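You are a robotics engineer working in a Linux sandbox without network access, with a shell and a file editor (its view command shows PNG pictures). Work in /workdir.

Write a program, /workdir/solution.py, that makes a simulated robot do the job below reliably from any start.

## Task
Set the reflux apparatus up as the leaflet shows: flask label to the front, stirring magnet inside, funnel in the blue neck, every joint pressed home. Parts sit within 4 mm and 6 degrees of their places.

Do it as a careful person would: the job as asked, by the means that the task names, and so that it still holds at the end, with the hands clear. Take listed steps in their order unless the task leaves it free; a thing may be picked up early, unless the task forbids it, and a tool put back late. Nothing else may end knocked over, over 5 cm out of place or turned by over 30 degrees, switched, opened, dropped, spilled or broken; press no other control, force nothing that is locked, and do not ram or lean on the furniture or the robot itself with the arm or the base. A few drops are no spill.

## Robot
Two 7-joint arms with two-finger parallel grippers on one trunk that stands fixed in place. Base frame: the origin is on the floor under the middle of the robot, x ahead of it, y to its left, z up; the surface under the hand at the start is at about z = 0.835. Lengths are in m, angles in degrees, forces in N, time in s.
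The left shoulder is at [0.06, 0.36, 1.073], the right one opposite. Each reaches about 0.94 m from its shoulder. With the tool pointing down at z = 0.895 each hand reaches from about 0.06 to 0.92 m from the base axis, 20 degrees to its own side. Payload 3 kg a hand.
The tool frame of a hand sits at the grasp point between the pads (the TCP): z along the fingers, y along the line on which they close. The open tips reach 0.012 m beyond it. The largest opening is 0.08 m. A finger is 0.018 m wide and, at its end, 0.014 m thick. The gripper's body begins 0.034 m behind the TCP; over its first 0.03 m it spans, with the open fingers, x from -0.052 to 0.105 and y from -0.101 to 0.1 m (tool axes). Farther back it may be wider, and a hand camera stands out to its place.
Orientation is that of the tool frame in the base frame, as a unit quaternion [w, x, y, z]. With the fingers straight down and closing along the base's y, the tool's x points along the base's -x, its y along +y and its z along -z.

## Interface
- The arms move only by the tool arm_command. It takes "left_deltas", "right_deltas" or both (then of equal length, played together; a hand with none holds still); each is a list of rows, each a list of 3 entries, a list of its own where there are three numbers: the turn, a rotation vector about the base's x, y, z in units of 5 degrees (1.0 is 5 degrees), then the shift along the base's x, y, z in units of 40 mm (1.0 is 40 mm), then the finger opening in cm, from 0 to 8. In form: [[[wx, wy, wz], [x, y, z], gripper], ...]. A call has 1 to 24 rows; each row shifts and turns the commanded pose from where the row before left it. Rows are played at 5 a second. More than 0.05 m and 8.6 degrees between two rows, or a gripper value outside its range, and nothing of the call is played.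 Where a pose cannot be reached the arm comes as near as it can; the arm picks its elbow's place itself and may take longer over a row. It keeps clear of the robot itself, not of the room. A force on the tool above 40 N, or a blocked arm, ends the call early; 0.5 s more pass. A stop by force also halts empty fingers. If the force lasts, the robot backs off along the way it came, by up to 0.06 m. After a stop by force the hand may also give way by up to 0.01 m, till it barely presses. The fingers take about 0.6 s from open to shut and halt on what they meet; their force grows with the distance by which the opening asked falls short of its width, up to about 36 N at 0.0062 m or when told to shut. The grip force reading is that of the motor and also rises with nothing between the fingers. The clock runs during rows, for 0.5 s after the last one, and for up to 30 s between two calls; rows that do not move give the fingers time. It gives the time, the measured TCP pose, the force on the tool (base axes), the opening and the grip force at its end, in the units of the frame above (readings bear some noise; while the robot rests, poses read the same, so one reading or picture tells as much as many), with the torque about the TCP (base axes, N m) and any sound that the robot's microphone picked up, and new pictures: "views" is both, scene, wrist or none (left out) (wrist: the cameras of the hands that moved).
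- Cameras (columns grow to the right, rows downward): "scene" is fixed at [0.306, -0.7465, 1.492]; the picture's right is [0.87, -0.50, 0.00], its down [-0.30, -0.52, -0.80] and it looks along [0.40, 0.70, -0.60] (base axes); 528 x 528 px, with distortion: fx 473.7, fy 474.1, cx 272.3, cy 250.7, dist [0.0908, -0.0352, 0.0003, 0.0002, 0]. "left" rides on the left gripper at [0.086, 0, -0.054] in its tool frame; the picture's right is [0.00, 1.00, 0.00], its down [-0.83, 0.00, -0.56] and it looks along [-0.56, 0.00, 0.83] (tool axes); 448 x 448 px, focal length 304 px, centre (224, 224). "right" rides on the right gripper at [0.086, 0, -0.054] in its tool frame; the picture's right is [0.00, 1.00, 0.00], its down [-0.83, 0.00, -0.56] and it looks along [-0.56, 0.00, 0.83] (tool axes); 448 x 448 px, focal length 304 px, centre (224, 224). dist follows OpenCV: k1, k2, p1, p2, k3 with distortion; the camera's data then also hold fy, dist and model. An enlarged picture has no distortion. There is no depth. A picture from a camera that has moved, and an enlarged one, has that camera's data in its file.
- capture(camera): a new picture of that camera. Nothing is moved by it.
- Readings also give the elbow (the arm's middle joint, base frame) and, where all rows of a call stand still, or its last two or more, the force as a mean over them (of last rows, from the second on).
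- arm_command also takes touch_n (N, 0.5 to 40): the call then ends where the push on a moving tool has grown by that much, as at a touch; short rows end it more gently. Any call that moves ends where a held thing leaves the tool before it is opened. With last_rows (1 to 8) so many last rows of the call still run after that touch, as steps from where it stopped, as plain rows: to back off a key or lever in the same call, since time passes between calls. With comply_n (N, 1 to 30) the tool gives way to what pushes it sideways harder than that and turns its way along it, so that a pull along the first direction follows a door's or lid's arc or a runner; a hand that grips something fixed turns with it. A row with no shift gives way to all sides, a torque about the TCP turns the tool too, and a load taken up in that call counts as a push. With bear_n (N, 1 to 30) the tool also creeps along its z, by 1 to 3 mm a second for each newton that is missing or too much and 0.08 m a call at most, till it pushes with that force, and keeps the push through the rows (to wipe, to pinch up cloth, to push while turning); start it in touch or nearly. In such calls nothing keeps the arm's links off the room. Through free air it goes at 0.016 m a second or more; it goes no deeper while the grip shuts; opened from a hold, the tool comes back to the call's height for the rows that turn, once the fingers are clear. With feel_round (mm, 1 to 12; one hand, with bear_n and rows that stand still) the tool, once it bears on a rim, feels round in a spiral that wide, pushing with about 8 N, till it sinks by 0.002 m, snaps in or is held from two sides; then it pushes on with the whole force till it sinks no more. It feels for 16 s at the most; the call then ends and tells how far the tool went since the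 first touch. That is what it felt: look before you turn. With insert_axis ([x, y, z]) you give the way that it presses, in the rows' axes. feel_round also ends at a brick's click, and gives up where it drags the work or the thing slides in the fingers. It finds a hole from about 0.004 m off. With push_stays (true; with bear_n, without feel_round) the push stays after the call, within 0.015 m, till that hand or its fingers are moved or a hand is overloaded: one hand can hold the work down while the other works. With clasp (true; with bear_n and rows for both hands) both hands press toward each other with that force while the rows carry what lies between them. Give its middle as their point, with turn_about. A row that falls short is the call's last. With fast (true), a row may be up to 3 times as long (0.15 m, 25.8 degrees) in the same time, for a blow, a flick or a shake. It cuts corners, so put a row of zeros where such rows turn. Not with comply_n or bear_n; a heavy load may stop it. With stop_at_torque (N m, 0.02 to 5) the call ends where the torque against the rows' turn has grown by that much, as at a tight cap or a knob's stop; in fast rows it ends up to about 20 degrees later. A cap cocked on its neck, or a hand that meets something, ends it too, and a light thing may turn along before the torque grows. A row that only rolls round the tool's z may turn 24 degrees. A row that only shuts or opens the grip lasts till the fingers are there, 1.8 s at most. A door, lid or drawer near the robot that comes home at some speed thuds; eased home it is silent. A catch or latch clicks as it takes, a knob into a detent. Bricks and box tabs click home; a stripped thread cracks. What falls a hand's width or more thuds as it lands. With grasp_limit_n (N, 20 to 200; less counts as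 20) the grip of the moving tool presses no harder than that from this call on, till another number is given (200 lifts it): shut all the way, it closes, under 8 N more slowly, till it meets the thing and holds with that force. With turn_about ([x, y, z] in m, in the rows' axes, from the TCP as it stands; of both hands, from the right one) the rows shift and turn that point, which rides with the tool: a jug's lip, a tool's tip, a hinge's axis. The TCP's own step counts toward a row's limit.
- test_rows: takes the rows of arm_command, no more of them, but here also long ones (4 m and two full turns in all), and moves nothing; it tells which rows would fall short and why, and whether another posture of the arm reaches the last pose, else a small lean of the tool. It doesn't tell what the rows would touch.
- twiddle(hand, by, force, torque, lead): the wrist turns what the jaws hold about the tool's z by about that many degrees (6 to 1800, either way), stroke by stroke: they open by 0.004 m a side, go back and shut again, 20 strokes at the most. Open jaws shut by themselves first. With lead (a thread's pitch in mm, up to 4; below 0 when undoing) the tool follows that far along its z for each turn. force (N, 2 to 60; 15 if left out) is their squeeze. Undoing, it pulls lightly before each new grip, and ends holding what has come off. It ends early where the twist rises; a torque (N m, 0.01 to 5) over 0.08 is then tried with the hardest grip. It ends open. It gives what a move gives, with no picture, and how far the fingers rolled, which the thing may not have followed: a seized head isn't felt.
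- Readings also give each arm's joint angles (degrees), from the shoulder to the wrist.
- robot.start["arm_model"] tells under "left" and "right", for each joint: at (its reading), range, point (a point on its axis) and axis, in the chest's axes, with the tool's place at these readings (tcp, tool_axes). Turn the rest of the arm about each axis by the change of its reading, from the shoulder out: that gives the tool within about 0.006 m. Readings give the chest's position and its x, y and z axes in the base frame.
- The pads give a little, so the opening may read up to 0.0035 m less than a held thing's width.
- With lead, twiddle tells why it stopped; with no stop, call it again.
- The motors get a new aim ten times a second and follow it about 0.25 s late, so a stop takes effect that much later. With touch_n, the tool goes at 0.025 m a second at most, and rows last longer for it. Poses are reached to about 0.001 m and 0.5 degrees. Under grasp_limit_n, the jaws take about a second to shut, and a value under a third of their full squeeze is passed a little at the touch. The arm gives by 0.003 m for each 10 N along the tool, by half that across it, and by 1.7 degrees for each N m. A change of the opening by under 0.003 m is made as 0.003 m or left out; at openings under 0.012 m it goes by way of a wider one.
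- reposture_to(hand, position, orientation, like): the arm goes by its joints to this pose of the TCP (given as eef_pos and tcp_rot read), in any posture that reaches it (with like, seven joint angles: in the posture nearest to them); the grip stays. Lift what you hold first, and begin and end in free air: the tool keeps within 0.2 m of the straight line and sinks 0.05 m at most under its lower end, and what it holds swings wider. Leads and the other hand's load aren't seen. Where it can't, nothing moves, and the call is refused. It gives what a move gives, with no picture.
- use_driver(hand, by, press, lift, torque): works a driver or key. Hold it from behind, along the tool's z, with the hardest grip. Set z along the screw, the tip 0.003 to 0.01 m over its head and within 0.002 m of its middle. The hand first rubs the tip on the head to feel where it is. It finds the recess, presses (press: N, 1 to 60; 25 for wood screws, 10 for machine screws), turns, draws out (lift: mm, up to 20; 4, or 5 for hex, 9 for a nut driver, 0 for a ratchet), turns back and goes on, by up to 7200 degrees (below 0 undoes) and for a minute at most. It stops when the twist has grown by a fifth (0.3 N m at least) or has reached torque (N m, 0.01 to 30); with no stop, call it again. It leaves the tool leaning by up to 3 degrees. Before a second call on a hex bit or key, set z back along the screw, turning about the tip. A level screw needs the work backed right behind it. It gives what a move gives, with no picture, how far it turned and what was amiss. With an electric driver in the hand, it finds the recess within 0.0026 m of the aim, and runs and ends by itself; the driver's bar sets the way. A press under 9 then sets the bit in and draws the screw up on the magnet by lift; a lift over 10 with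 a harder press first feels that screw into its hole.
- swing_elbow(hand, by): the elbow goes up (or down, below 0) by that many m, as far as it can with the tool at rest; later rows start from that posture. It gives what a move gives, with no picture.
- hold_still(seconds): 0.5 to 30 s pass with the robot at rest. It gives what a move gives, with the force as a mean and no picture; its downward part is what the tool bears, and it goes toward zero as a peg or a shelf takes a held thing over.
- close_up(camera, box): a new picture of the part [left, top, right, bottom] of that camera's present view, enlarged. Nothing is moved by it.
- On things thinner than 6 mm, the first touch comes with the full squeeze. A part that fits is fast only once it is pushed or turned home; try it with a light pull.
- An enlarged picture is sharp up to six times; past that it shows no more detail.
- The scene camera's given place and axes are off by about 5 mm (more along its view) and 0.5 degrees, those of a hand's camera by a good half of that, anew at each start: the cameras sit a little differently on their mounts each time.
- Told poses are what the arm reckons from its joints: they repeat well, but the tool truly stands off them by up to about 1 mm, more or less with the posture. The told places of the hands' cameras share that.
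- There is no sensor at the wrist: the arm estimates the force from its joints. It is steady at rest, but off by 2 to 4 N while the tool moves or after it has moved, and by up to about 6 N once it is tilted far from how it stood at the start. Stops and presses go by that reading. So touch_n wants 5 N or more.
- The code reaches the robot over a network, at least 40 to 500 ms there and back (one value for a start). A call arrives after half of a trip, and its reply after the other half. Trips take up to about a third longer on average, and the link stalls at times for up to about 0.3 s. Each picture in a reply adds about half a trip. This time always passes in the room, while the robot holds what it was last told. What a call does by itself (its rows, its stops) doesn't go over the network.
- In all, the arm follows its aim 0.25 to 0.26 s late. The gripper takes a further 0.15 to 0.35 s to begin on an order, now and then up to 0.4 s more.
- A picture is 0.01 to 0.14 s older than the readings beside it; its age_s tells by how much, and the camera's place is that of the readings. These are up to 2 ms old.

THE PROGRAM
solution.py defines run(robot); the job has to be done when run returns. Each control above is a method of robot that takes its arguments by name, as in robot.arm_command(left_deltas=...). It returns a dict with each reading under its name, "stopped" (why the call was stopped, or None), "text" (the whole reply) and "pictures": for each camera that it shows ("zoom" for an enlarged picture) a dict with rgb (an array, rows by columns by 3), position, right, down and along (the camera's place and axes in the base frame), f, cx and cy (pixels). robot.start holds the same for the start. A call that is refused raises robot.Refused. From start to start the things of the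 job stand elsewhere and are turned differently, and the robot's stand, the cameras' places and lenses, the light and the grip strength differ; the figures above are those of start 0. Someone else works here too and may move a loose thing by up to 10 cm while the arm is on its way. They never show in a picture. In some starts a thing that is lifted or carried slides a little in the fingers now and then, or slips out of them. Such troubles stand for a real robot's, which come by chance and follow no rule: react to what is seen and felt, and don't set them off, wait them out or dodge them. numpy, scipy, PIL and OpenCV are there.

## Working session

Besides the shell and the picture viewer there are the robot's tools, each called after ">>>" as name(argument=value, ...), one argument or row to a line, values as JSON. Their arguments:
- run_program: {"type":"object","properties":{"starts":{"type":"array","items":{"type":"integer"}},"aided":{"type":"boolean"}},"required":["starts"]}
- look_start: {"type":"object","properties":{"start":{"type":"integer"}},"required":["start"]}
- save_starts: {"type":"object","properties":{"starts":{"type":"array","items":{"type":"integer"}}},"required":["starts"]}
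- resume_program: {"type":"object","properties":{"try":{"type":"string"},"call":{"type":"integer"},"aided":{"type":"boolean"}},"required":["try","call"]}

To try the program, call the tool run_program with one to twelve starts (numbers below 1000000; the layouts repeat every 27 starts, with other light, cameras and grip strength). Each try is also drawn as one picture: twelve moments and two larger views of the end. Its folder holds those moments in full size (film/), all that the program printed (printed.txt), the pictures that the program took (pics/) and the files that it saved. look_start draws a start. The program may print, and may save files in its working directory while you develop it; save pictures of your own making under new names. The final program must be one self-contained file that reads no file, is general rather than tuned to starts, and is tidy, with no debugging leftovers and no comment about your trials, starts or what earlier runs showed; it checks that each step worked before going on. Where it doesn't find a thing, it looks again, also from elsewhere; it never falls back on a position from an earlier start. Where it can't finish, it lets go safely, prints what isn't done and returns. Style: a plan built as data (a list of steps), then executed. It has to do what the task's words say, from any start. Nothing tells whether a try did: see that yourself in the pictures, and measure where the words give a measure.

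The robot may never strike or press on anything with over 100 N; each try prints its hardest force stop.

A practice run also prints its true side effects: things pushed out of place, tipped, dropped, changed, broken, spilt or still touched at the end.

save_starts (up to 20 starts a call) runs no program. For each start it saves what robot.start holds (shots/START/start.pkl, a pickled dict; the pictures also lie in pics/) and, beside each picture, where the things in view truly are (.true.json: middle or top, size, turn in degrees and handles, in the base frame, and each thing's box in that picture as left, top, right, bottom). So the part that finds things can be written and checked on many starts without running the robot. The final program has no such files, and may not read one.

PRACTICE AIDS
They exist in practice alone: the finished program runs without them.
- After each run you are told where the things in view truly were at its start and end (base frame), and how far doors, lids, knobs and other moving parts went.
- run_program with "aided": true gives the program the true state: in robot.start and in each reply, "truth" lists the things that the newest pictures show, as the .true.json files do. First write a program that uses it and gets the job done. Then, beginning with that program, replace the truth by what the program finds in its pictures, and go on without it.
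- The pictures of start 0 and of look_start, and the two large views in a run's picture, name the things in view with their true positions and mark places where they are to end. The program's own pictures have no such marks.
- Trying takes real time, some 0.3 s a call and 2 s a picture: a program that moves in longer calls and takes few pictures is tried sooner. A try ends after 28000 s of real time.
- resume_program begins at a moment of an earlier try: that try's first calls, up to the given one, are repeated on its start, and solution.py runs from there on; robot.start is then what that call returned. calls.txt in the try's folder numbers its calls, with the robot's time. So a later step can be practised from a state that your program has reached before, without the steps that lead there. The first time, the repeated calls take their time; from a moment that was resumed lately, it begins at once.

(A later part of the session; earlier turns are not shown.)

```bash
cd /workdir && cat src/g_plan.py
```

```text
# ---------------------------------------------------------------- planning

SLIM, WIDE = 8 * MM, 20 * MM
HOVER = 0.07
RIM_OPENING = 0.045
TRUNK = {"trunk": (Shape().box((-200, -200, 0), (200, 200, 1600), NOTHING), np.eye(4))}

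# One way to hold a part at a pose. key is the same for grasps that the part's symmetry makes alike;
# away leads from the tool's pose to where the open hand comes from, and rise to where the part is free.
Hold = collections.namedtuple("Hold", "cost hand key grasp width opening tool q away rise")
Grasps = collections.namedtuple("Grasps", "frames widths costs keys")
Stroke = collections.namedtuple("Stroke", "worth hand tools q")


def round_grasps(name, grips, pitches):
    """For each grasp across a part's axis: the tool's turn, the point between the pads, the width and a cost.

    A thin stem may also be pinched askew; it turns as the pads close.
    """
    for (point, radius), pitch, flip, skew in itertools.product(grips, pitches, (0, 180), (0, 20, -20, 40, -40)):
        lever = np.linalg.norm(point - PARTS[name].shape.middle) * (name != "thermometer")
        if (pitch or not flip) and (skew == 0 or radius < 3 * MM):
            yield (turn(EX, skew) @ turn(EY, pitch) @ DOWN @ turn(EZ, flip), point,
                   2 * radius + 28 * MM * np.tan(np.radians(abs(skew))),
                   2.0 * lever + 0.3 * (np.hypot(*point[:2]) > 0) + 0.002 * pitch + 0.01 * abs(skew))


def end_grasps(name):
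    """The same for the grasps from end to end of a short part."""
    low, high = np.array(PARTS[name].shape.bounds)[:, 2]
    for flip in (90, -90) if high - low < 0.06 else ():
        yield turn(EY, 90) @ DOWN @ turn(EZ, flip), (low + high) / 2 * EZ, high - low, 0.5


@functools.cache
def grasps_of(name, spare=False):
    """The tool frames, in a part's own axes, in which the pads hold it and nothing else of the hand touches it.

    The spare ones are for moving a part that is hard to get at; it cannot be put in its place with them.
    """
    part, rows, rolls = PARTS[name], [], np.arange(0.0, 360, 15)
    if spare:
        kinds = [*round_grasps(name, part.grips, (120, 135)), *round_grasps(name, part.spare, range(50, 131, 20)),
                 *end_grasps(name)]
    else:
        kinds = round_grasps(name, part.grips, range(60, 121, 15) if name == "magnet" else range(0, 106, 15))
    for kind, ((R, point, width, cost), depth) in enumerate(itertools.product(kinds, (0, 3.5, 6.5))):
        if depth == 0 or (depth < 6 or not spare) and (width < 0.028 or name == "dial"):
            rows += [(frame(r, point - r[:, 2] * (PAD + depth * MM)), width, cost + (0.04 if width > 0.008 else 0.1) * depth,
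                      (spare, kind, roll if part.period == 360 else 0)) for r, roll in zip(turn(EZ, rolls) @ R, rolls)]
    frames, widths, costs, keys = zip(*rows)
    frames, widths, costs = np.array(frames), np.array(widths), np.array(costs)
    fits = np.flatnonzero(World().plus(name, np.eye(4)).hand_gap(frames, widths + 3 * MM, MM) > 0.4 * MM)
    return Grasps(frames[fits], widths[fits], costs[fits], [keys[k] for k in fits])


def squeezed(grasp):
    """The grasp that comes about when the closing pads have turned the part's axis into their plane."""
    closing = grasp[:3, 1]
    if abs(closing[2]) > 0.9:
        return grasp
    level = unit(closing * (1, 1, 0))
    R = turn(np.cross(closing, level) + 1e-12, angle_between(closing, level))
    return turned_about(grasp, R, apply(grasp, 1.5 * PAD * EZ))


def upright_roll(name, T):
    """A pose of a part that may be held at any roll, rolled so that its x axis points upward."""
    return T if PARTS[name].period == 360 else frame(axes_from(T[:3, 2], EZ), T[:3, 3])


def resting_turns(name, T):
    """The orientations, but for their heading, in which a part that is at a pose may be left on the counter."""
    lying = axes_from(turn(EY, PARTS[name].lying[-1]) @ EZ, EZ)
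    roll = angle_about(T[:3, 2], axes_from(T[:3, 2], EZ)[:, 0], T[:3, 0])
    if name in ("funnel", "condenser"):
        rolls = [np.sign(roll) * np.clip(abs(roll), 75, 105)] if abs(T[2, 2]) < 0.35 else [90, -90]
    else:
        rolls = [{"stopper": 22.5, "flask": roll}.get(name, 0)]
    return np.array([*(lying @ turn(EZ, rolls)), *[np.eye(3)] * (name in ("flask", "sleeve"))])


def carried(name, before, after):
    """The least motion that takes a part from one pose to another that looks the same as the second."""
    if PARTS[name].period == 360:
        return after @ inverse(before)
    middle = PARTS[name].shape.middle * EZ
    R = turn(np.cross(before[:3, 2], after[:3, 2]) + 1e-12, angle_between(before[:3, 2], after[:3, 2]))
    return frame(R, apply(after, middle) - R @ apply(before, middle))


def corners(tools):
    """Of a series of poses, the first, the last and those at which the way changes."""
    steps = inverse(tools[:-1]) @ tools[1:]
    return tools[np.r_[True, abs(steps[1:] - steps[:-1]).max((1, 2)) > 0.005, True]]


def chosen(grasps, keys):
    picked = [k for k, key in enumerate(grasps.keys) if key in keys]
    return Grasps(*(column[picked] for column in grasps[:3]), [grasps.keys[k] for k in picked])


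def only(grasp, width):
    return Grasps(grasp[None], np.array([width]), np.zeros(1), [None])


def as_held(name, grasp, width):
    """A grasp that the hand has; all round the part's axis, unless the part has a front."""
    frames = frame(turn(EZ, np.arange(0, 360, 360 if PARTS[name].period == 360 else 10))) @ grasp
    return Grasps(frames, np.full(len(frames), width), np.zeros(len(frames)), [None] * len(frames))


def cheapest_first(holds, surcharges):
    return sorted((hold._replace(cost=hold.cost + extra) for hold, extra in zip(holds, surcharges)), key=lambda hold: hold.cost)


def best_pair(first, second):
    """The cheapest two holds, one of each list, that are the same grasp of the same hand."""
    best = {(hold.hand, hold.key): hold for hold in reversed(second)}
    pairs = [(hold, best[hold.hand, hold.key]) for hold in first if (hold.hand, hold.key) in best]
    return min(pairs, key=lambda pair: pair[0].cost + pair[1].cost, default=None)


class Planner:
    """Grasps, viewpoints and routes that keep the arms clear of what is known."""

    def __init__(self, arms):
        self.arms = arms
        self.rng = np.random.default_rng(2)

    def arm_gap(self, hand, q, world):
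        centres, radii = self.arms[hand].balls(q)
        return world.clearance(centres, radii, 0.04)

    def postures(self, hand, world, tools, offsets=(), least=8 * MM):
        """The easiest posture for each pose from which the tool can also move by each offset, and its cost."""
        arm = self.arms[hand]
        q, cost = arm.postures(tools, 4)
        for offset in (None, *offsets):
            n, k = np.nonzero(np.isfinite(cost))
            there, strain = q[n, k], 0
            if offset is not None:
                there, strain = arm.follow(there, shifted(tools[n], np.broadcast_to(offset, (len(tools), 3))[n]))
            gap = self.arm_gap(hand, there, world)
            cost[n, k] += np.where(gap > least, 0.4 * strain + 0.3 * ramp(gap, 0.04, 0.008), np.inf)
        best = cost.argmin(1)
        return q[np.arange(len(q)), best], cost.min(1)

    def holds(self, name, T, grasps, world, rise, hands=HANDS, least=1.2 * MM):
        """The ways to hold a part at a pose and to raise it from there, the cheapest first."""
        world = world.without(name)
        above, tools = world.without("counter"), T @ grasps.frames
        k = np.flatnonzero((tools[:, 2, 2] < 0.3) & (tools[:, 2, 3] > TABLE) & ((tools @ MOUNT)[:, 2, 3] > TABLE + 0.03))
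        low = np.zeros(len(tools))
        low[k] = world.only("counter").hand_gap(tools[k], grasps.widths[k] + WIDE, 4 * MM)
        k = k[low[k] > least]
        gap = np.full(len(k), 0.012)
        for height in np.linspace(0, rise, 2 + int(rise / 0.035)):
            gap = np.minimum(gap, above.hand_gap(shifted(tools[k], height * EZ), grasps.widths[k] + SLIM, 0.012))
            k, gap = k[gap > least], gap[gap > least]
        away, opening = np.zeros((len(k), 3)), np.zeros(len(k))
        for (margin, room), upward in itertools.product(((WIDE, 3 * MM), (SLIM, least)), (False, True)):
            todo = np.flatnonzero(opening == 0)
            way = HOVER * (np.tile(EZ, (len(k), 1)) if upward else -tools[k, :3, 2])
            for share in (0, 0.15, 0.3, 0.65, 1):
                poses, openings = shifted(tools[k[todo]], share * way[todo]), grasps.widths[k[todo]] + margin
                free = above.hand_gap(poses, openings, 4 * MM) > np.minimum(gap[todo], room) - 0.1 * MM
                free[free] = World().plus(name, T).hand_gap(poses[free], openings[free], MM) > least - MM
                todo = todo[free]
            away[todo], opening[todo] = way[todo], grasps.widths[k[todo]] + margin
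        k, gap, away, opening = (column[opening > 0] for column in (k, gap, away, opening))
        base = (grasps.costs[k] + 0.8 * ramp(gap, 0.012, 0.001) ** 2 + 0.4 * ramp(low[k], 3.5 * MM, MM)
                + 0.15 * (opening < grasps.widths[k] + WIDE))
        holds = []
        for hand in hands if len(k) else ():
            q, cost = self.postures(hand, world, tools[k], (away, rise * EZ), 5 * MM + 3 * least)
            holds += [Hold(base[i] + 0.6 * cost[i], hand, grasps.keys[k[i]], grasps.frames[k[i]], grasps.widths[k[i]],
                           opening[i], tools[k[i]], q[i], away[i], rise) for i in np.flatnonzero(np.isfinite(cost))]
        return sorted(holds, key=lambda hold: hold.cost)

    def picks(self, name, T, world, grasps=None):
        """The ways to pick a part up from a pose; those cost more in which the hand's camera does not see it."""
        T = upright_roll(name, T)
        foot = apply(T, PARTS[name].shape.skin(0.008))[:, 2].min()
        rise = 0.035 + max(TABLE + 0.05 - foot, 0) * (0.4 if abs(T[2, 2]) < 0.7 else 1)
        holds = self.holds(name, T, grasps or grasps_of(name), world, rise)
        eyes = np.reshape([(hold.tool @ MOUNT)[:3, 3] + share * hold.away for hold in holds for share in (0, 1)], (-1, 3))
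        blind = hidden(screens_for(name, world), apply(T, PARTS[name].shape.middle), eyes).reshape(-1, 2) @ (0.25, 0.5)
        return cheapest_first(holds, blind)

    def any_free(self, holds, world):
        """Whether one of the better holds keeps well clear of these things."""
        holds = [hold for hold in holds if hold.cost < holds[0].cost + 0.8][:30]
        tools, aways, openings = (np.array([getattr(hold, key) for hold in holds]) for key in ("tool", "away", "opening"))
        gaps = np.minimum(world.hand_gap(tools, openings, 0.008), world.hand_gap(shifted(tools, aways), openings, 0.008))
        return any(gap > 6 * MM and self.arm_gap(hold.hand, hold.q, world) > 0.02 for gap, hold in zip(gaps, holds))

    def stroke(self, series, world, opening):
        """Of several series of tool poses, the part of one that a hand can best follow from its start."""
        best = None
        for tools, worth in series:
            clear = world.hand_gap(np.r_[[backed(tools[0], HOVER), backed(tools[0], HOVER / 2)], tools], opening, 4 * MM)
            tools = tools[:max(0, np.r_[clear > 2 * MM, False].argmin() - 2)]
            for hand in HANDS if len(tools) > 1 else ():
                (q,), (cost,) = self.postures(hand, world, tools[:1], [-HOVER * tools[0, :3, 2]])
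                there = q
                for count, tool in enumerate(tools[1:] if np.isfinite(cost) else (), 2):
                    there, strain = self.arms[hand].follow(there, tool)
                    if strain > 0.8 or self.arm_gap(hand, there, world) < 8 * MM:
                        break
                    cost = max(cost, strain)
                    if best is None or worth[count - 1] - 0.3 * cost > best.worth:
                        best = Stroke(worth[count - 1] - 0.3 * cost, hand, tools[:count], q)
        return best

    def slides(self, name, T, world):
        """Ways to slide a lying part along its axis and to turn it that end where there is room to take it.

        Each is a series of level frames at the part's thickest place; the shortest come first.
        """
        part, others = PARTS[name], world.without(name, "counter")
        point, radius = max(part.grips, key=lambda grip: (grip[1], -np.linalg.norm(grip[0] - part.shape.middle)))
        start = frame(turn(EZ, heading(T[:3, 2])), apply(T, point))
        skin = part.shape.skin(0.006)
        body = apply(inverse(start) @ T, skin[::1 + len(skin) // 150])
        least = min(others.clearance(apply(start, body)) - 1.5 * MM, 0.0)
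        steps = np.array([frame(p=0.01 * EX), frame(p=-0.01 * EX), frame(turn(EZ, 15)), frame(turn(EZ, -15))])
        takes = frame(turn(EZ, [0, 180]) @ DOWN, 7 * MM * EZ)
        paths, seen = [[start]], set()
        for _ in range(26):
            ends = (np.array([path[-1] for path in paths])[:, None] @ steps).reshape(-1, 4, 4)
            fresh = []
            for k, end in enumerate(ends):
                cell = (*np.rint((end[:2, 3] - start[:2, 3]) / 0.009), round(heading(end[:3, 0] @ start[:3, :3]) / 15) % 24)
                if cell not in seen and on_counter(world, end[:3, 3], min(0.04, edge_gap(world, start[:3, 3]) - MM)):
                    seen.add(cell)
                    fresh.append(k)
            fresh = np.array(fresh, int)
            fresh = fresh[others.clearance(apply(ends[fresh], body), cap=2 * MM) > least]
            if len(fresh) == 0:
                return
            paths = [paths[k // 4] + [ends[k]] for k in fresh]
            room = others.hand_gap((ends[fresh, None] @ takes).reshape(-1, 4, 4), 2 * radius + WIDE, 6 * MM)
            roomy = (room.reshape(-1, 2).max(1) > 5 * MM) & (ends[fresh, 0, 3] < 0.82)
            yield from (shifted(np.array(path), (TABLE + 2 * radius - start[2, 3]) * EZ)
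                        for path, fine in zip(paths, roomy) if fine)

    def nudge(self, name, T, world):
        """A stroke of the shut fingertips, pressed on a lying part, that brings it toward a roomier place."""
        best, spins = None, turn(EZ, [90, -90, 60, -60, 120, -120, 30, -30, 150, -150, 0, 180]) @ DOWN
        paths = (path for path in itertools.islice(self.slides(name, T, world), 0, 150, 3)
                 if self.picks(name, path[-1] @ inverse(path[0]) @ T, world))
        paths = list(itertools.islice(paths, 8))
        for lean, path in itertools.product((0, 12, 24), paths):
            worth = np.linspace(0, 1, len(path)) + (np.arange(len(path)) == len(path) - 1) - 0.01 * lean
            series = [(backed(frame(turn(EY, -lean) @ path[:, :3, :3] @ spin, path[:, :3, 3]), TIP), worth - 0.03 * (k // 2))
                      for k, spin in enumerate(spins)]
            stroke = self.stroke(series, world.without(name), 0)
            if stroke and (best is None or stroke.worth > best.worth):
                best = stroke
            if best and best.worth > 1.2:
                break
        return best

    def haul(self, start, goal, world):
        """A stroke that takes the block by its rim toward a pose."""
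        def left(T):
            return np.dot(separation(T, goal), (10, 1 / 60))
        others, series = world.without("block"), []
        skin = PARTS["block"].shape.skin(0.012)
        rims = [frame(turn(EZ, angle)) @ frame(turn(EZ, flip) @ DOWN, (0.056, 0, 0.033))
                for angle in (0, 90, 180, 270) for flip in (90, -90)]
        for end in (goal, frame(start[:3, :3], goal[:3, 3]), blend(frame(start[:3, :3], goal[:3, 3]), goal, 0.3)):
            poses = np.array([blend(start, end, share) for share in np.linspace(0, 1, 2 + int(8 * left(start)))])
            gaps = others.without("counter").clearance(apply(poses, skin))
            poses = poses[:np.r_[gaps > min(gaps[0] - 2 * MM, 2 * MM), False].argmin()]
            series += [(poses @ rim, [left(start) - left(T) + (left(T) < 0.01) for T in poses]) for rim in rims]
        return self.stroke(series, others, RIM_OPENING)

    def spots(self, name, T, world, hands):
        """Poses in which to put a part down on the counter with room around it, the handiest first."""
        part, room = PARTS[name], world.pose("racks")[:3, 3]
        turns = (turn(EZ, np.arange(0, 360, 30))[:, None] @ resting_turns(name, T)).reshape(-1, 3, 3)
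        skin = part.shape.skin(0.008)
        heights = room[2] - (turns @ part.shape.skin(0.003).T)[:, 2].min(1)
        places = room[:2] + grid(-0.04, 0.33, -0.17, 0.7, 0.03)
        others = world.without(name, "counter")
        places = places[others.clearance(np.c_[places, np.full(len(places), TABLE + 0.012)][:, None], cap=0.05) > 0.03]
        origins = np.c_[-(turns @ (part.shape.middle * EZ))[:, :2], heights]
        poses = frame(turns, np.c_[places, np.zeros(len(places))][:, None] + origins).reshape(-1, 4, 4)
        points = apply(poses, skin[::1 + len(skin) // 120])
        gap = others.clearance(points, cap=0.06)
        inside = edge_gap(world, points).min(1)
        middles = apply(poses, part.shape.middle)
        reach = np.min([np.linalg.norm((middles - self.arms[hand].shoulder)[:, :2], axis=1) for hand in hands], 0)
        cost = (ramp(gap, 0.06, 0.015) + ramp(inside, 0.06, 0.02) + 1.5 * ramp(reach, 0.66, 0.86)
                + 0.1 * self.rng.random(len(poses)))
        uses, picked = collections.Counter(), []
        for k in np.argsort(cost):
            if gap[k] > 0.015 and inside[k] > 0.02 and uses[k % len(turns)] < 4 and all(
                    np.linalg.norm(middles[k] - middles[j]) > 0.08 for j in picked if (j - k) % len(turns) == 0):
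                uses[k % len(turns)] += 1
                picked.append(k)
        return [(poses[k], cost[k]) for k in picked]

    def relay(self, name, T, picks, seats, world, future, zones):
        """A hold and a spot to put the part down at, from where it can best go on to one of the seats in the future."""
        def alike(holds):
            return chosen(grasps_of(name, holds[0].key[0]), {hold.key for hold in holds})
        best, found = (np.inf, None, None), 0
        hands = {hold.hand for hold in picks}
        for pose, cost in self.spots(name, T, world.joined(zones), hands) if picks else ():
            if cost > best[0] or found >= 5:
                break
            first = best_pair(picks, self.holds(name, shifted(pose, 1.5 * MM * EZ), alike(picks), world, 0.05, hands))
            if first:
                second = seats and best_pair(self.picks(name, pose, future, alike(seats)), seats)
                found += bool(second)
                cost += sum(hold.cost for hold in first) + (sum(hold.cost for hold in second) if second else 20)
                best = min(best, (cost, first[0], pose), key=lambda option: option[0])
        return best

    def viewpoints(self, hand, points, world, screens, distances, elevations):
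        """Tool poses from which the hand's camera sees the points: costs, bearings, poses and postures."""
        target, cameras, bearings, costs = np.mean(points, 0), [], [], []
        for bearing, elevation in itertools.product(range(0, 360, 15), elevations):
            R = turn(EZ, bearing) @ turn(EY, elevation) @ axes_from(EX, -EY)
            eye = target - distances[0] * R[:, 2]
            unseen = np.mean(first_hits(screens, eye, unit(points - eye)) < np.linalg.norm(points - eye, axis=1) - 4 * MM)
            behind = target + R[:, 2] * (target[2] - TABLE) / -R[2, 2]
            glare = elevation < 10 or not on_counter(world, behind) or np.min(first_hits(
                [world.things[name] for name in ("leaflet", "balance", "racks")], target, R[None, :, 2])) < 9
            if unseen < 0.5:
                for distance, roll in itertools.product(distances, (0, 45, -45, 90, -90, 135, -135, 180)):
                    cameras.append(frame(R @ turn(EZ, roll), target - distance * R[:, 2]))
                    bearings.append(bearing)
                    costs.append(4 * unseen + 0.5 * glare + 2 * (distance - distances[0]))
        tools = np.reshape(cameras, (-1, 4, 4)) @ inverse(MOUNT)
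        gap = world.hand_gap(tools, 0.08)
        k = np.flatnonzero(gap > 0.018)
        q, strain = self.postures(hand, world, tools[k])
        fine = np.isfinite(strain)
        return (np.array(costs)[k] + strain)[fine], np.array(bearings)[k][fine], tools[k][fine], q[fine]

    def view_sets(self, hand, q_now, points, world, screens, pointer):
        """Pairs of viewpoints that look from well apart, the best first.

        pointer: None, or one more point that each of them should see, with the things that may hide it.
        """
        costs, bearings, tools, q = self.viewpoints(hand, points, world, screens, (0.24, 0.31), (5, 20, 35, 50))
        if pointer and len(tools):
            costs = costs + 0.8 * hidden(pointer[1], pointer[0], (tools @ MOUNT)[:, :3, 3])
        k = np.argsort(costs + 0.002 * abs(q - q_now).max(1))[:400]
        costs, bearings, tools, q = costs[k], bearings[k], tools[k], q[k]
        apart = abs(np.sin(np.radians(bearings[:, None] - bearings)))
        total = (costs[:, None] + costs + 2.5 * (1 - apart) + 0.004 * abs(q[:, None] - q).max(2)
                 + 0.002 * abs(q - q_now).max(1)[:, None] + np.where(apart < 0.45, np.inf, 0))
        pairs = []
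        while len(pairs) < 6 and total.size and np.isfinite(total.min()):
            i, j = np.unravel_index(total.argmin(), total.shape)
            pairs.append([(tools[i], q[i]), (tools[j], q[j])])
            total[np.ix_(abs(q - q[i]).max(1) < 40, abs(q - q[j]).max(1) < 40)] = np.inf
        return pairs

    def route(self, hand, start, goal, world, opening, load=None):
        """Postures that lead from one posture to another, with the load (points in tool axes) kept low."""
        arm = self.arms[hand]
        point = np.zeros(3) if load is None else load.mean(0)
        ends = apply(arm.pose(np.array([start, goal])), point)
        s = np.linspace(0, 1, int(np.clip(abs(goal - start).max() / 4 + np.linalg.norm(ends[1] - ends[0]) / 0.02, 8, 70)))
        arch = np.minimum(np.sin(np.pi * s) * 1.8, 1)[:, None]
        eased = (s * s * (3 - 2 * s))[:, None]

        def gaps(q):
            tools = arm.pose(q)
            gap = np.minimum(world.hand_gap(tools, opening), self.arm_gap(hand, q, world.without("trunk")))
            return gap if load is None else np.minimum(gap, world.clearance(apply(tools, load), cap=0.02))

        first, last = gaps(np.array([start, goal])) - 2.5 * MM
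        if last < -4 * MM:
            return None
        brink = min(edge_gap(world, ends).min(), 0.03) - 5 * MM if load is not None else -np.inf
        best = (-np.inf, None)
        bulges = [(0, 0, lift) for lift in (0, 0.03, 0.06, 0.1)]
        bulges += [(-back, side, lift) for lift in (0, 0.05, 0.1, 0.16, 0.24) for back in (0, 0.08, 0.16)
                   for side in (0, 0.08 * SIDE[hand], -0.08 * SIDE[hand]) if back or side or lift > 0.1]
        for k, bulge in enumerate(bulges + list(self.rng.uniform((-0.25, -0.2, 0), (0.05, 0.2, 0.3), (80, 3)))):
            swing = self.rng.standard_normal(7) * (0, 0, 20, 0, 35, 25, 35) * (k >= len(bulges))
            share = eased if k else s[:, None]
            q = start + (goal - start) * share + np.sin(np.pi * s)[:, None] * swing
            q = arm.nudge(q, point, ends[0] + (ends[1] - ends[0]) * share + arch * bulge)
            q[0], q[-1] = start, goal
            track = apply(arm.pose(q), point)
            if abs(np.diff(q, axis=0)).max() > 20 or (k < 60 and edge_gap(world, track).min() < brink):
                continue
            run = np.r_[0, np.cumsum(np.linalg.norm(np.diff(track, axis=0), axis=1))]
            need = np.minimum(0.017, np.minimum(first + 0.15 * run, last + 0.15 * (run[-1] - run)))
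            spare = (gaps(q) - need).min()
            if spare >= 0:
                return q
            best = max(best, (spare, q), key=lambda option: option[0])
        return best[1] if best[0] > -6 * MM else None


def first_hits(things, eye, rays):
    """The distance along each ray to the first of the placed shapes."""
    return np.min([shape.cast(apply(inverse(T), eye), rays @ T[:3, :3])[0] for shape, T in things]
                  + [np.full(len(rays), 9.0)], 0)


def hidden(things, point, eyes):
    """Whether one of the placed shapes lies between a point and each of the eyes."""
    return first_hits(things, point, unit(eyes - point)) < np.linalg.norm(eyes - point, axis=1)


def edge_gap(world, point):
    """How far a point lies within the counter's edges."""
    x, y = np.moveaxis(point[..., :2] - world.pose("racks")[:2, 3], -1, 0)
    return np.min([x - COUNTER_FRONT, 0.5 - x, y - COUNTER_END, 1.2 - y], 0)


def on_counter(world, point, margin=0.0):
    return edge_gap(world, point) > margin
```

```bash
cd /workdir && cat src/h_rig.py src/i_bench.py
```

```text
# ---------------------------------------------------------------- the robot

OPEN = 0.08
SPRING = 2.0 / MM
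FINGER_BOXES = ([10, 290, 160, 440], [288, 290, 438, 440])


class Trouble(Exception):
    """Something did not go as planned; the step may be tried again."""


class NoWay(Trouble):
    """An arm cannot get to a pose; nothing has been touched."""


class Replan(Trouble):
    """A closer look has shown that the move has to be planned anew."""

    def __str__(self):
        return "the plan no longer fits"


class Rig:
    """The robot's readings, cameras and plain motions. It counts the joints that snap home and those that pop."""

    def __init__(self, robot):
        self.robot, self.readings = robot, dict(robot.start)
        self.arms = {hand: Arm(robot.start, hand) for hand in HANDS}
        self.lenses = {hand: Lens() for hand in HANDS}
        self.aim = {hand: self.tool(hand) for hand in HANDS}
        self.jaws = {hand: OPEN for hand in HANDS}
        self.snaps = self.pops = 0

    def call(self, control, **arguments):
        try:
            reply = getattr(self.robot, control)(**arguments)
        except self.robot.Refused as refusal:
            raise NoWay(f"{control} was refused ({refusal})") from refusal
        self.readings.update(reply)
        sounds = str(reply.get("heard"))
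        self.snaps, self.pops = self.snaps + sounds.count("snap"), self.pops + sounds.count("pop")
        return reply

    def tool(self, hand):
        w, x, y, z = self.readings[hand + "_tcp_rot"]
        return frame(Rotation.from_quat([x, y, z, w]).as_matrix(), self.readings[hand + "_eef_pos"])

    def joints(self, hand):
        return np.array(self.readings[hand + "_joint angles"], float)

    def width(self, hand):
        return self.readings[hand + "_grip_width"]

    def force(self, hand):
        return np.array(self.readings[hand + "_ft_force"], float)

    def body(self, hand):
        """One arm and its hand as things to keep clear of."""
        return {hand + " arm": (Balls(*self.arms[hand].balls(self.joints(hand))), np.eye(4)),
                hand + " hand": (hand_shape(2 * round(self.width(hand) / MM / 2)), self.tool(hand))}

    def move(self, hand, goal, step=0.02, rest=0, gently=0.0, **options):
        """Move the tool in a straight line, by so far in a row, and then rest for some rows. Gives the last reply.

        gently: how much of the way's end to take in very short rows.
        """
        start = self.aim[hand]
        distance, angle = separation(start, goal)
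        slow = min(gently / (distance + 1e-9), 0.9)
        counts = int(max(1, np.ceil(distance / step), np.ceil(angle / (200 * step)))), int(np.ceil(slow * distance / (1.5 * MM)))
        spin = np.degrees(rotvec(goal[:3, :3] @ start[:3, :3].T)) / 5
        shift = (goal[:3, 3] - start[:3, 3]) / 0.04
        rows = [[(spin * share / count).tolist(), (shift * share / count).tolist(), self.jaws[hand] * 100]
                for share, count in zip((1 - slow, slow), counts) for _ in range(count)] + self.still(hand) * rest
        for first in range(0, len(rows), 24):
            reply = self.call("arm_command", **{hand + "_deltas": rows[first:first + 24]}, **options)
            if reply["stopped"]:
                self.aim[hand] = self.tool(hand)
                return reply
        self.aim[hand] = goal
        return reply

    def still(self, hand):
        return [[[0, 0, 0], [0, 0, 0], self.jaws[hand] * 100]]

    def grip(self, hand, opening, **options):
        """Open or shut the fingers and give their opening."""
        self.jaws[hand] = float(np.clip(opening, 0, OPEN))
        self.call("arm_command", **{hand + "_deltas": self.still(hand) * 4}, **options)
        return self.width(hand)

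    def sink(self, hand, goal, point):
        """Go down to a pose in short steps, each of which sets right how far a point of the tool has strayed."""
        lead = np.zeros(3)
        for height in np.multiply((8, 4, 0, 3, 0, 3, 0), MM):
            step = shifted(goal, height * EZ)
            self.move(hand, shifted(step, lead), 0.006, rest=1)
            error = (apply(step, point) - apply(self.tool(hand), point)) * (1, 1, 0)
            if height == 0 and np.linalg.norm(error) < 0.5 * MM:
                return
            lead = np.clip(lead + 0.8 * error, -3 * MM, 3 * MM)

    def give_way(self, hand, home, idle, drop, **options):
        """Go down by so much. Sideways, act as a spring that is at rest over the home pose and under the idle force."""
        stray = home[:3, 3] - self.tool(hand)[:3, 3] + (self.force(hand) - idle) / SPRING
        return self.move(hand, shifted(self.aim[hand], np.clip(0.9 * stray, -2 * MM, 2 * MM) * (1, 1, 0) - drop * EZ),
                         0.006, rest=2, **options)

    def relax(self, hand):
        """Take the load off the tool."""
        self.move(hand, self.tool(hand), 0.01, rest=1)

    def travel(self, hand, path, goal):
        """Follow a path of postures by the joints, in legs that keep close to it, and end at the goal."""
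        arm, at = self.arms[hand], 0
        while at < len(path) - 1:
            to = at + 1
            while to < len(path) - 1 and self.straight(arm, path[at:to + 2]):
                to += 1
            pose = goal if to == len(path) - 1 else arm.pose(path[to])
            reply = self.call("reposture_to", hand=hand, position=pose[:3, 3].tolist(), like=path[to].tolist(),
                              orientation=np.roll(Rotation.from_matrix(pose[:3, :3]).as_quat(), 1).tolist())
            self.aim[hand] = self.tool(hand) if reply["stopped"] else pose
            if reply["stopped"]:
                raise Trouble(f"the {hand} arm was stopped on its way ({reply['stopped']})")
            at = to

    @staticmethod
    def straight(arm, path):
        """Whether turning the joints evenly from the first posture to the last stays near the ones between."""
        span = path[-1] - path[0]
        even = path[0] + np.clip((path - path[0]) @ span / (span @ span + 1e-9), 0, 1)[:, None] * span
        corners = np.array([(0, 0, 0.05), (0.1, 0.1, -0.06), (0.1, -0.1, -0.06)])
        stray = np.linalg.norm(apply(arm.pose(even), corners) - apply(arm.pose(path), corners), axis=-1)
        return abs(span).max() < 60 and stray.max() < 7 * MM

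    def look(self, hand, centre=None, radius=0.0, box=None):
        """A view from a hand's camera: the whole picture, or a close-up of a box or of a ball in the room."""
        if centre is not None:
            x, y, depth = apply(inverse(self.tool(hand) @ MOUNT), centre)
            half = int(np.clip(304 * radius / max(depth, 0.02), 38, 224))
            u, v = np.clip(np.array([x, y]) * 304 / max(depth, 0.02) + 224, half, 448 - half).astype(int).tolist()
            box = [u - half, v - half, u + half, v + half] if half < 200 else None
        if box:
            picture = self.call("close_up", camera=hand, box=box)["pictures"]["zoom"]
        else:
            picture = self.call("capture", camera=hand)["pictures"][hand]
        fingers = hand_shape(round(self.width(hand) / MM), False), self.tool(hand)
        return View(picture, self.tool(hand)[:3, 3], self.lenses[hand], [fingers, *self.body(OTHER[hand]).values()])

    def calibrate(self, views, close_ups):
        """Find how the hands' cameras truly sit, and set the given views (hand, view) right."""
        for hand in HANDS:
            self.lenses[hand].tcp = find_tcp([view for side, view in views if side == hand], close_ups[hand], self.width(hand))
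        for hand, R in find_turns(views, self.lenses).items():
            self.lenses[hand].turn = R
        for hand, view in views:
            view.pose = self.lenses[hand].pose(view.told_axes, view.tcp)


# ---------------------------------------------------------------- keeping track of things

PARK = {hand: frame(DOWN, (0.40, 0.42 * SIDE[hand], 1.2)) for hand in HANDS}
STATIONS = {hand: [frame(turn(EZ, yaw) @ DOWN, (x, y, 1.14)) for x, y, yaw in stations] for hand, stations in (
    ("right", [(0.56, -0.50, 0), (0.56, -0.22, 0), (0.69, -0.10, -90), (0.70, -0.36, -90), (0.70, -0.40, 0),
               (0.70, -0.58, 90), (0.70, -0.30, 90), (0.69, -0.12, 20)]),
    ("left", [(0.56, 0.27, 0), (0.56, 0.0, 0), (0.69, 0.08, 90), (0.70, 0.22, 0), (0.70, 0.36, -90), (0.69, 0.10, -90)]))}
SURE, PLAUSIBLE, FAINT = 0.42, 0.28, 0.21
SOFT = ("sleeve", "bung")

Held = collections.namedtuple("Held", "hand name grasp width")


def better(fit, rivals, margin):
    """A fit, or the best of its rivals if that beats it by the margin."""
    return max([fit, *rivals], key=lambda other: other.quality + margin * (other is fit))


def best_fit(name, T, fit_from, swung=()):
    """The best fit from a pose and its look-alikes. fit_from takes a pose and how much wider to search, 0 to 1.

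    Where that is not sure, wider searches have their say, and those from the swung poses.
    """
    fit, flipped = fit_from(T, 0), variants(name, T)[1:]
    rivals = [fit_from(start, 0) for start in flipped]
    if name == "flask" or better(fit, rivals, 0).quality < SURE + 0.1:
        fit = better(fit, [fit_from(T, 1), *(fit_from(start, 0.3) for start in swung)], 0.04)
        rivals += [fit_from(start, 1) for start in flipped]
    fit = better(fit, rivals, 0.08)
    rolls = (-18, -12, -6, 6, 12, 18) if PARTS[name].period == 360 and name != "block" else ()
    return better(fit, [fit_from(fit.pose @ frame(turn(EZ, roll)), 0) for roll in rolls], 0.03)


class Bench:
    """Knows where things are, looks for them again when they have moved, and takes the arms past them."""

    def __init__(self, robot):
        self.rig = Rig(robot)
        self.planner = Planner(self.rig.arms)
        self.world = World()
        self.tower = ["block"]
        self.lost = set()
        self.held = None

    def loose(self):
        return [name for name in PARTS if name in self.world.things and name not in self.tower]

    def middle(self, name):
        return apply(self.world.pose(name), PARTS[name].shape.middle)

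    def held_pose(self):
        return self.rig.tool(self.held.hand) @ inverse(self.held.grasp)

    def put(self, name, T):
        """Note a part's pose; the whole tower goes along with any of its parts."""
        if name in self.tower and name in self.world.things:
            change = T @ inverse(self.world.pose(name))
            for other in self.tower:
                self.world.put(other, change @ self.world.pose(other))
        self.world.put(name, T)

    def around(self, hand):
        """All that a hand has to keep clear of."""
        world = self.world.joined(self.rig.body(OTHER[hand]))
        return world.plus(self.held.name, self.held_pose()) if self.held and self.held.hand != hand else world

    def go(self, hand, tool, q):
        """Take a hand, and what it holds, to a pose with about this posture."""
        load = None
        if self.held and self.held.hand == hand:
            skin = PARTS[self.held.name].shape.skin(0.008)
            load = apply(inverse(self.held.grasp), skin[::1 + len(skin) // 200])
        path = self.planner.route(hand, self.rig.joints(hand), self.rig.arms[hand].follow(q, tool)[0],
                                  self.around(hand).joined(TRUNK), self.rig.width(hand), load)
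        if path is None:
            raise NoWay(f"the {hand} hand finds no free way")
        self.rig.travel(hand, path, tool)
        self.rig.move(hand, tool)

    def reach(self, hand, tool):
        """Take a hand to a pose in its easiest posture."""
        (q,), (cost,) = self.planner.postures(hand, self.around(hand), tool[None])
        if not np.isfinite(cost):
            raise NoWay(f"the {hand} hand cannot reach a pose")
        self.go(hand, tool, q)

    def park(self, hand):
        if separation(self.rig.tool(hand), PARK[hand])[0] > 0.02:
            self.reach(hand, PARK[hand])

    def survey(self):
        """Look over the whole counter, set the cameras right and find the room and the parts."""
        views, close_ups = [], {hand: [] for hand in HANDS}
        for hand, stations in STATIONS.items():
            self.rig.move(OTHER[hand], PARK[OTHER[hand]], 0.04)
            for k, station in enumerate(stations):
                self.rig.move(hand, station, 0.04, rest=1)
                views.append((hand, self.rig.look(hand)))
                close_ups[hand] += [self.rig.look(hand, box=box) for box in FINGER_BOXES if k in (1, 2)]
        self.rig.move(hand, PARK[hand], 0.04)
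        self.rig.calibrate(views, close_ups)
        views = [view for _, view in views]
        racks = Search(views, World()).racks()
        if racks.quality < 0.3:
            raise Trouble("the racks are not to be seen")
        self.world = World({name: (shape, racks.pose) for name, shape in FURNITURE.items()})
        self.world.things["leaflet"] = (LEAFLET, Search(views, self.world).leaflet().pose)
        self.lost = set(PARTS)
        self.search(list(PARTS), views)
        self.find_lost()

    def search(self, names, views, last=None):
        """Search views for lost parts. One that shows faintly, or seems to lean, stays lost till a closer look agrees."""
        search = Search(views, self.world.without(*names, *(self.tower if "block" in names else ())))
        for name in names:
            fit, merit = search.block() if name == "block" else search.part(name, last)
            again = name in self.world.things and alike(PARTS[name], fit.pose, self.world.pose(name), 6 * MM)
            settled = last is not None or at_rest(name, fit.pose, self.world) is not None
            if (merit > SURE and settled) or (again and merit > FAINT and fit.quality > SURE):
                self.lost.discard(name)
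            if name not in self.lost or (merit > FAINT and name not in self.world.things):
                self.put(name, fit.pose)
                search.world.put(name, fit.pose)
                search.explain(name)

    def search_nearby(self):
        """Look for each lost part round the place where it last was."""
        for name in [name for name in PARTS if name in self.lost and name in self.world.things]:
            last, views = self.world.pose(name), []
            for view in self.views_of(self.middle(name) * (1, 1, 0) + (TABLE + 0.03) * EZ):
                views.append(view)
                if len(views) in (3, 6):
                    self.search([name], views, last)
                if name not in self.lost:
                    break

    def find_lost(self):
        """Look for the lost parts nearby, and then all over the counter. What is not found is struck off."""
        self.search_nearby()
        if self.lost:
            self.world = self.world.without(*(self.lost - {"block"}))
            self.search([name for name in PARTS if name in self.lost], list(self.views_of_all()))
            self.search_nearby()
            self.world, self.lost = self.world.without(*(self.lost - {"block"})), self.lost & {"block"}

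    def find(self, name):
        """Make sure that the block and a part are known."""
        self.lost |= {name, "block"} - set(self.world.things) - {self.held and self.held.name}
        self.find_lost()
        if self.lost or not (self.held or name in self.world.things):
            raise Trouble(f"the {'block' if self.lost else name} is not to be found")

    def free_hands(self):
        return [hand for hand in HANDS if not (self.held and self.held.hand == hand)]

    def views_of(self, centre):
        """Up to six views of a place from all round, taken as they are asked for."""
        hand = max(self.free_hands(), key=lambda hand: SIDE[hand] * centre[1])
        if not self.held:
            self.park(OTHER[hand])
        self.rig.grip(hand, OPEN)
        world, taken = self.around(hand), []
        costs, bearings, tools, q = self.planner.viewpoints(hand, centre + 0.03 * np.vstack([np.eye(3), -np.eye(3)[:2]]), world,
                                                            screens_for(None, world.without(*self.lost)), (0.28, 0.34), (45, 65))
        while len(taken) < 6 and len(costs) and np.isfinite(costs.min()):
            crowding = sum(ramp(abs(wrap(bearings - bearing)), 110, 0) for bearing in taken)
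            k = np.argmin(costs + 3 * crowding + 0.004 * abs(q - self.rig.joints(hand)).max(1))
            costs[abs(q - q[k]).max(1) < 25] = np.inf
            with contextlib.suppress(NoWay):
                self.go(hand, tools[k], q[k])
                taken.append(bearings[k])
                yield self.rig.look(hand)

    def views_of_all(self):
        """Views of the whole counter, each from a little beside the survey's station."""
        for hand in self.free_hands():
            if not self.held:
                self.park(OTHER[hand])
            self.rig.grip(hand, OPEN)
            for station in STATIONS[hand]:
                station = shifted(station, self.planner.rng.uniform(-0.03, 0.03, 3))
                if self.around(hand).hand_gap(station[None], OPEN)[0] > 0.018:
                    with contextlib.suppress(NoWay):
                        self.reach(hand, station)
                        yield self.rig.look(hand)

    def look_at(self, hand, name, T):
        """A close view of a part at a pose."""
        shape = PARTS[name].shape
        return self.rig.look(hand, apply(T, shape.middle), shape.extent + 0.015)

    def confirm(self, hand, name, shift=2.5 * MM, earlier=()):
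        """See that a part, unless it is hidden, is in its place, and note its exact pose; else it is lost. Gives the views."""
        T = self.world.pose(name)
        views = [*earlier, self.look_at(hand, name, T)]
        fit = best_fit(name, T, lambda start, wide: refit(name, start, views, self.world, shift + 4 * MM * wide))
        if len(fit.by_view) and (fit.quality < FAINT or fit.by_view[-1] < FAINT):
            self.lost.add(name)
            raise Trouble(f"the {name} is not where it was")
        if fit.quality > PLAUSIBLE:
            self.put(name, fit.pose)
        return views

    def fit_held(self, views):
        """Measure how the held part sits between the pads, about which it may have swung. Gives the fit's quality."""
        hand, name, _, _ = self.held
        T, tool, part = self.held_pose(), self.rig.tool(hand), PARTS[name]
        closing, pivot = tool[:3, 1], apply(tool, PAD * EZ)
        roll = max(roll_error(name, 2.0), 4 * (name == "flask"))

        def fit_from(start, wide):
            return fit_pose(part.shape, start, views, np.multiply((1.4, 2.3, 2.3), (1 + 1.5 * wide) * MM),
                            [4.5 + 8 * wide, 1.7 + wide, roll], screens_for(name, self.world),
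                            axes_from(start[:3, 2], closing), apply(inverse(start), pivot))

        swings = (-40, -30, -20, -10, 10, 20, 30, 40) if part.shape.extent > 0.04 else ()
        fit = best_fit(name, T, fit_from, [turned_about(T, turn(closing, swing), pivot) for swing in swings])
        if fit.quality > PLAUSIBLE:
            self.held = self.held._replace(grasp=inverse(fit.pose) @ tool)
        return fit.quality

    def stations(self, name, T, host_top):
        """Pairs of viewpoints from which the other hand sees a held part and its host."""
        hand, shape = OTHER[self.held.hand], PARTS[name].shape
        tip = apply(T, shape.bounds[0] * EZ) if name != "magnet" else T[:3, 3]
        points = np.array([host_top, host_top + 4 * MM * EZ, tip, tip + 8 * MM * EZ, apply(T, shape.middle)])
        world = self.around(hand)
        screens = screens_for(name, world.without(PARTS[name].host, "flask", "block"))
        pointer = None if PARTS[name].pointer is None else (apply(T, PARTS[name].pointer), [*screens, (shape, T)])
        return self.planner.view_sets(hand, self.rig.joints(hand), points, world, screens, pointer)

    def observe(self, name, stations, mouth):
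        """Measure with the other hand's camera how the held part stands over its host."""
        hand, host, groups = OTHER[self.held.hand], PARTS[name].host, []
        shape, T = PARTS[name].shape, self.held_pose()
        low, high = mouth - 0.04 * EZ, apply(T, shape.bounds[1] * EZ)
        radius = max(np.linalg.norm(high - low) / 2 + 0.01, 0.085 * (host in ("block", "flask")))
        for tool, q in stations:
            self.go(hand, tool, q)
            groups.append([self.rig.look(hand, (low + high) / 2, radius)])
            if radius > 0.07 and name != "flask":
                groups[-1].append(self.rig.look(hand, mouth + 0.01 * EZ, 0.035))
        views = [view for group in groups for view in group]
        others = [*screens_for(host, self.world), (shape, T)]
        fit = fit_upright(host, self.world.pose(host), views, others, 3 * MM)
        if fit.quality < FAINT:
            self.lost.add("block")
            raise Trouble(f"the {host} is not where it was")
        self.put(host, fit.pose)
        for group in groups:
            offset = fit_pose(PARTS[host].shape, fit.pose, group[-1:], [MM, MM, 0.01 * MM], 0.01, others,
                              group[0].pose[:3, :3]).pose[:3, 3] - fit.pose[:3, 3]
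            for view in group:
                view.pose = shifted(view.pose, -offset)
        if name not in SOFT:
            views.append(self.look_at(self.held.hand, name, T))
        return self.fit_held(views) > PLAUSIBLE
```

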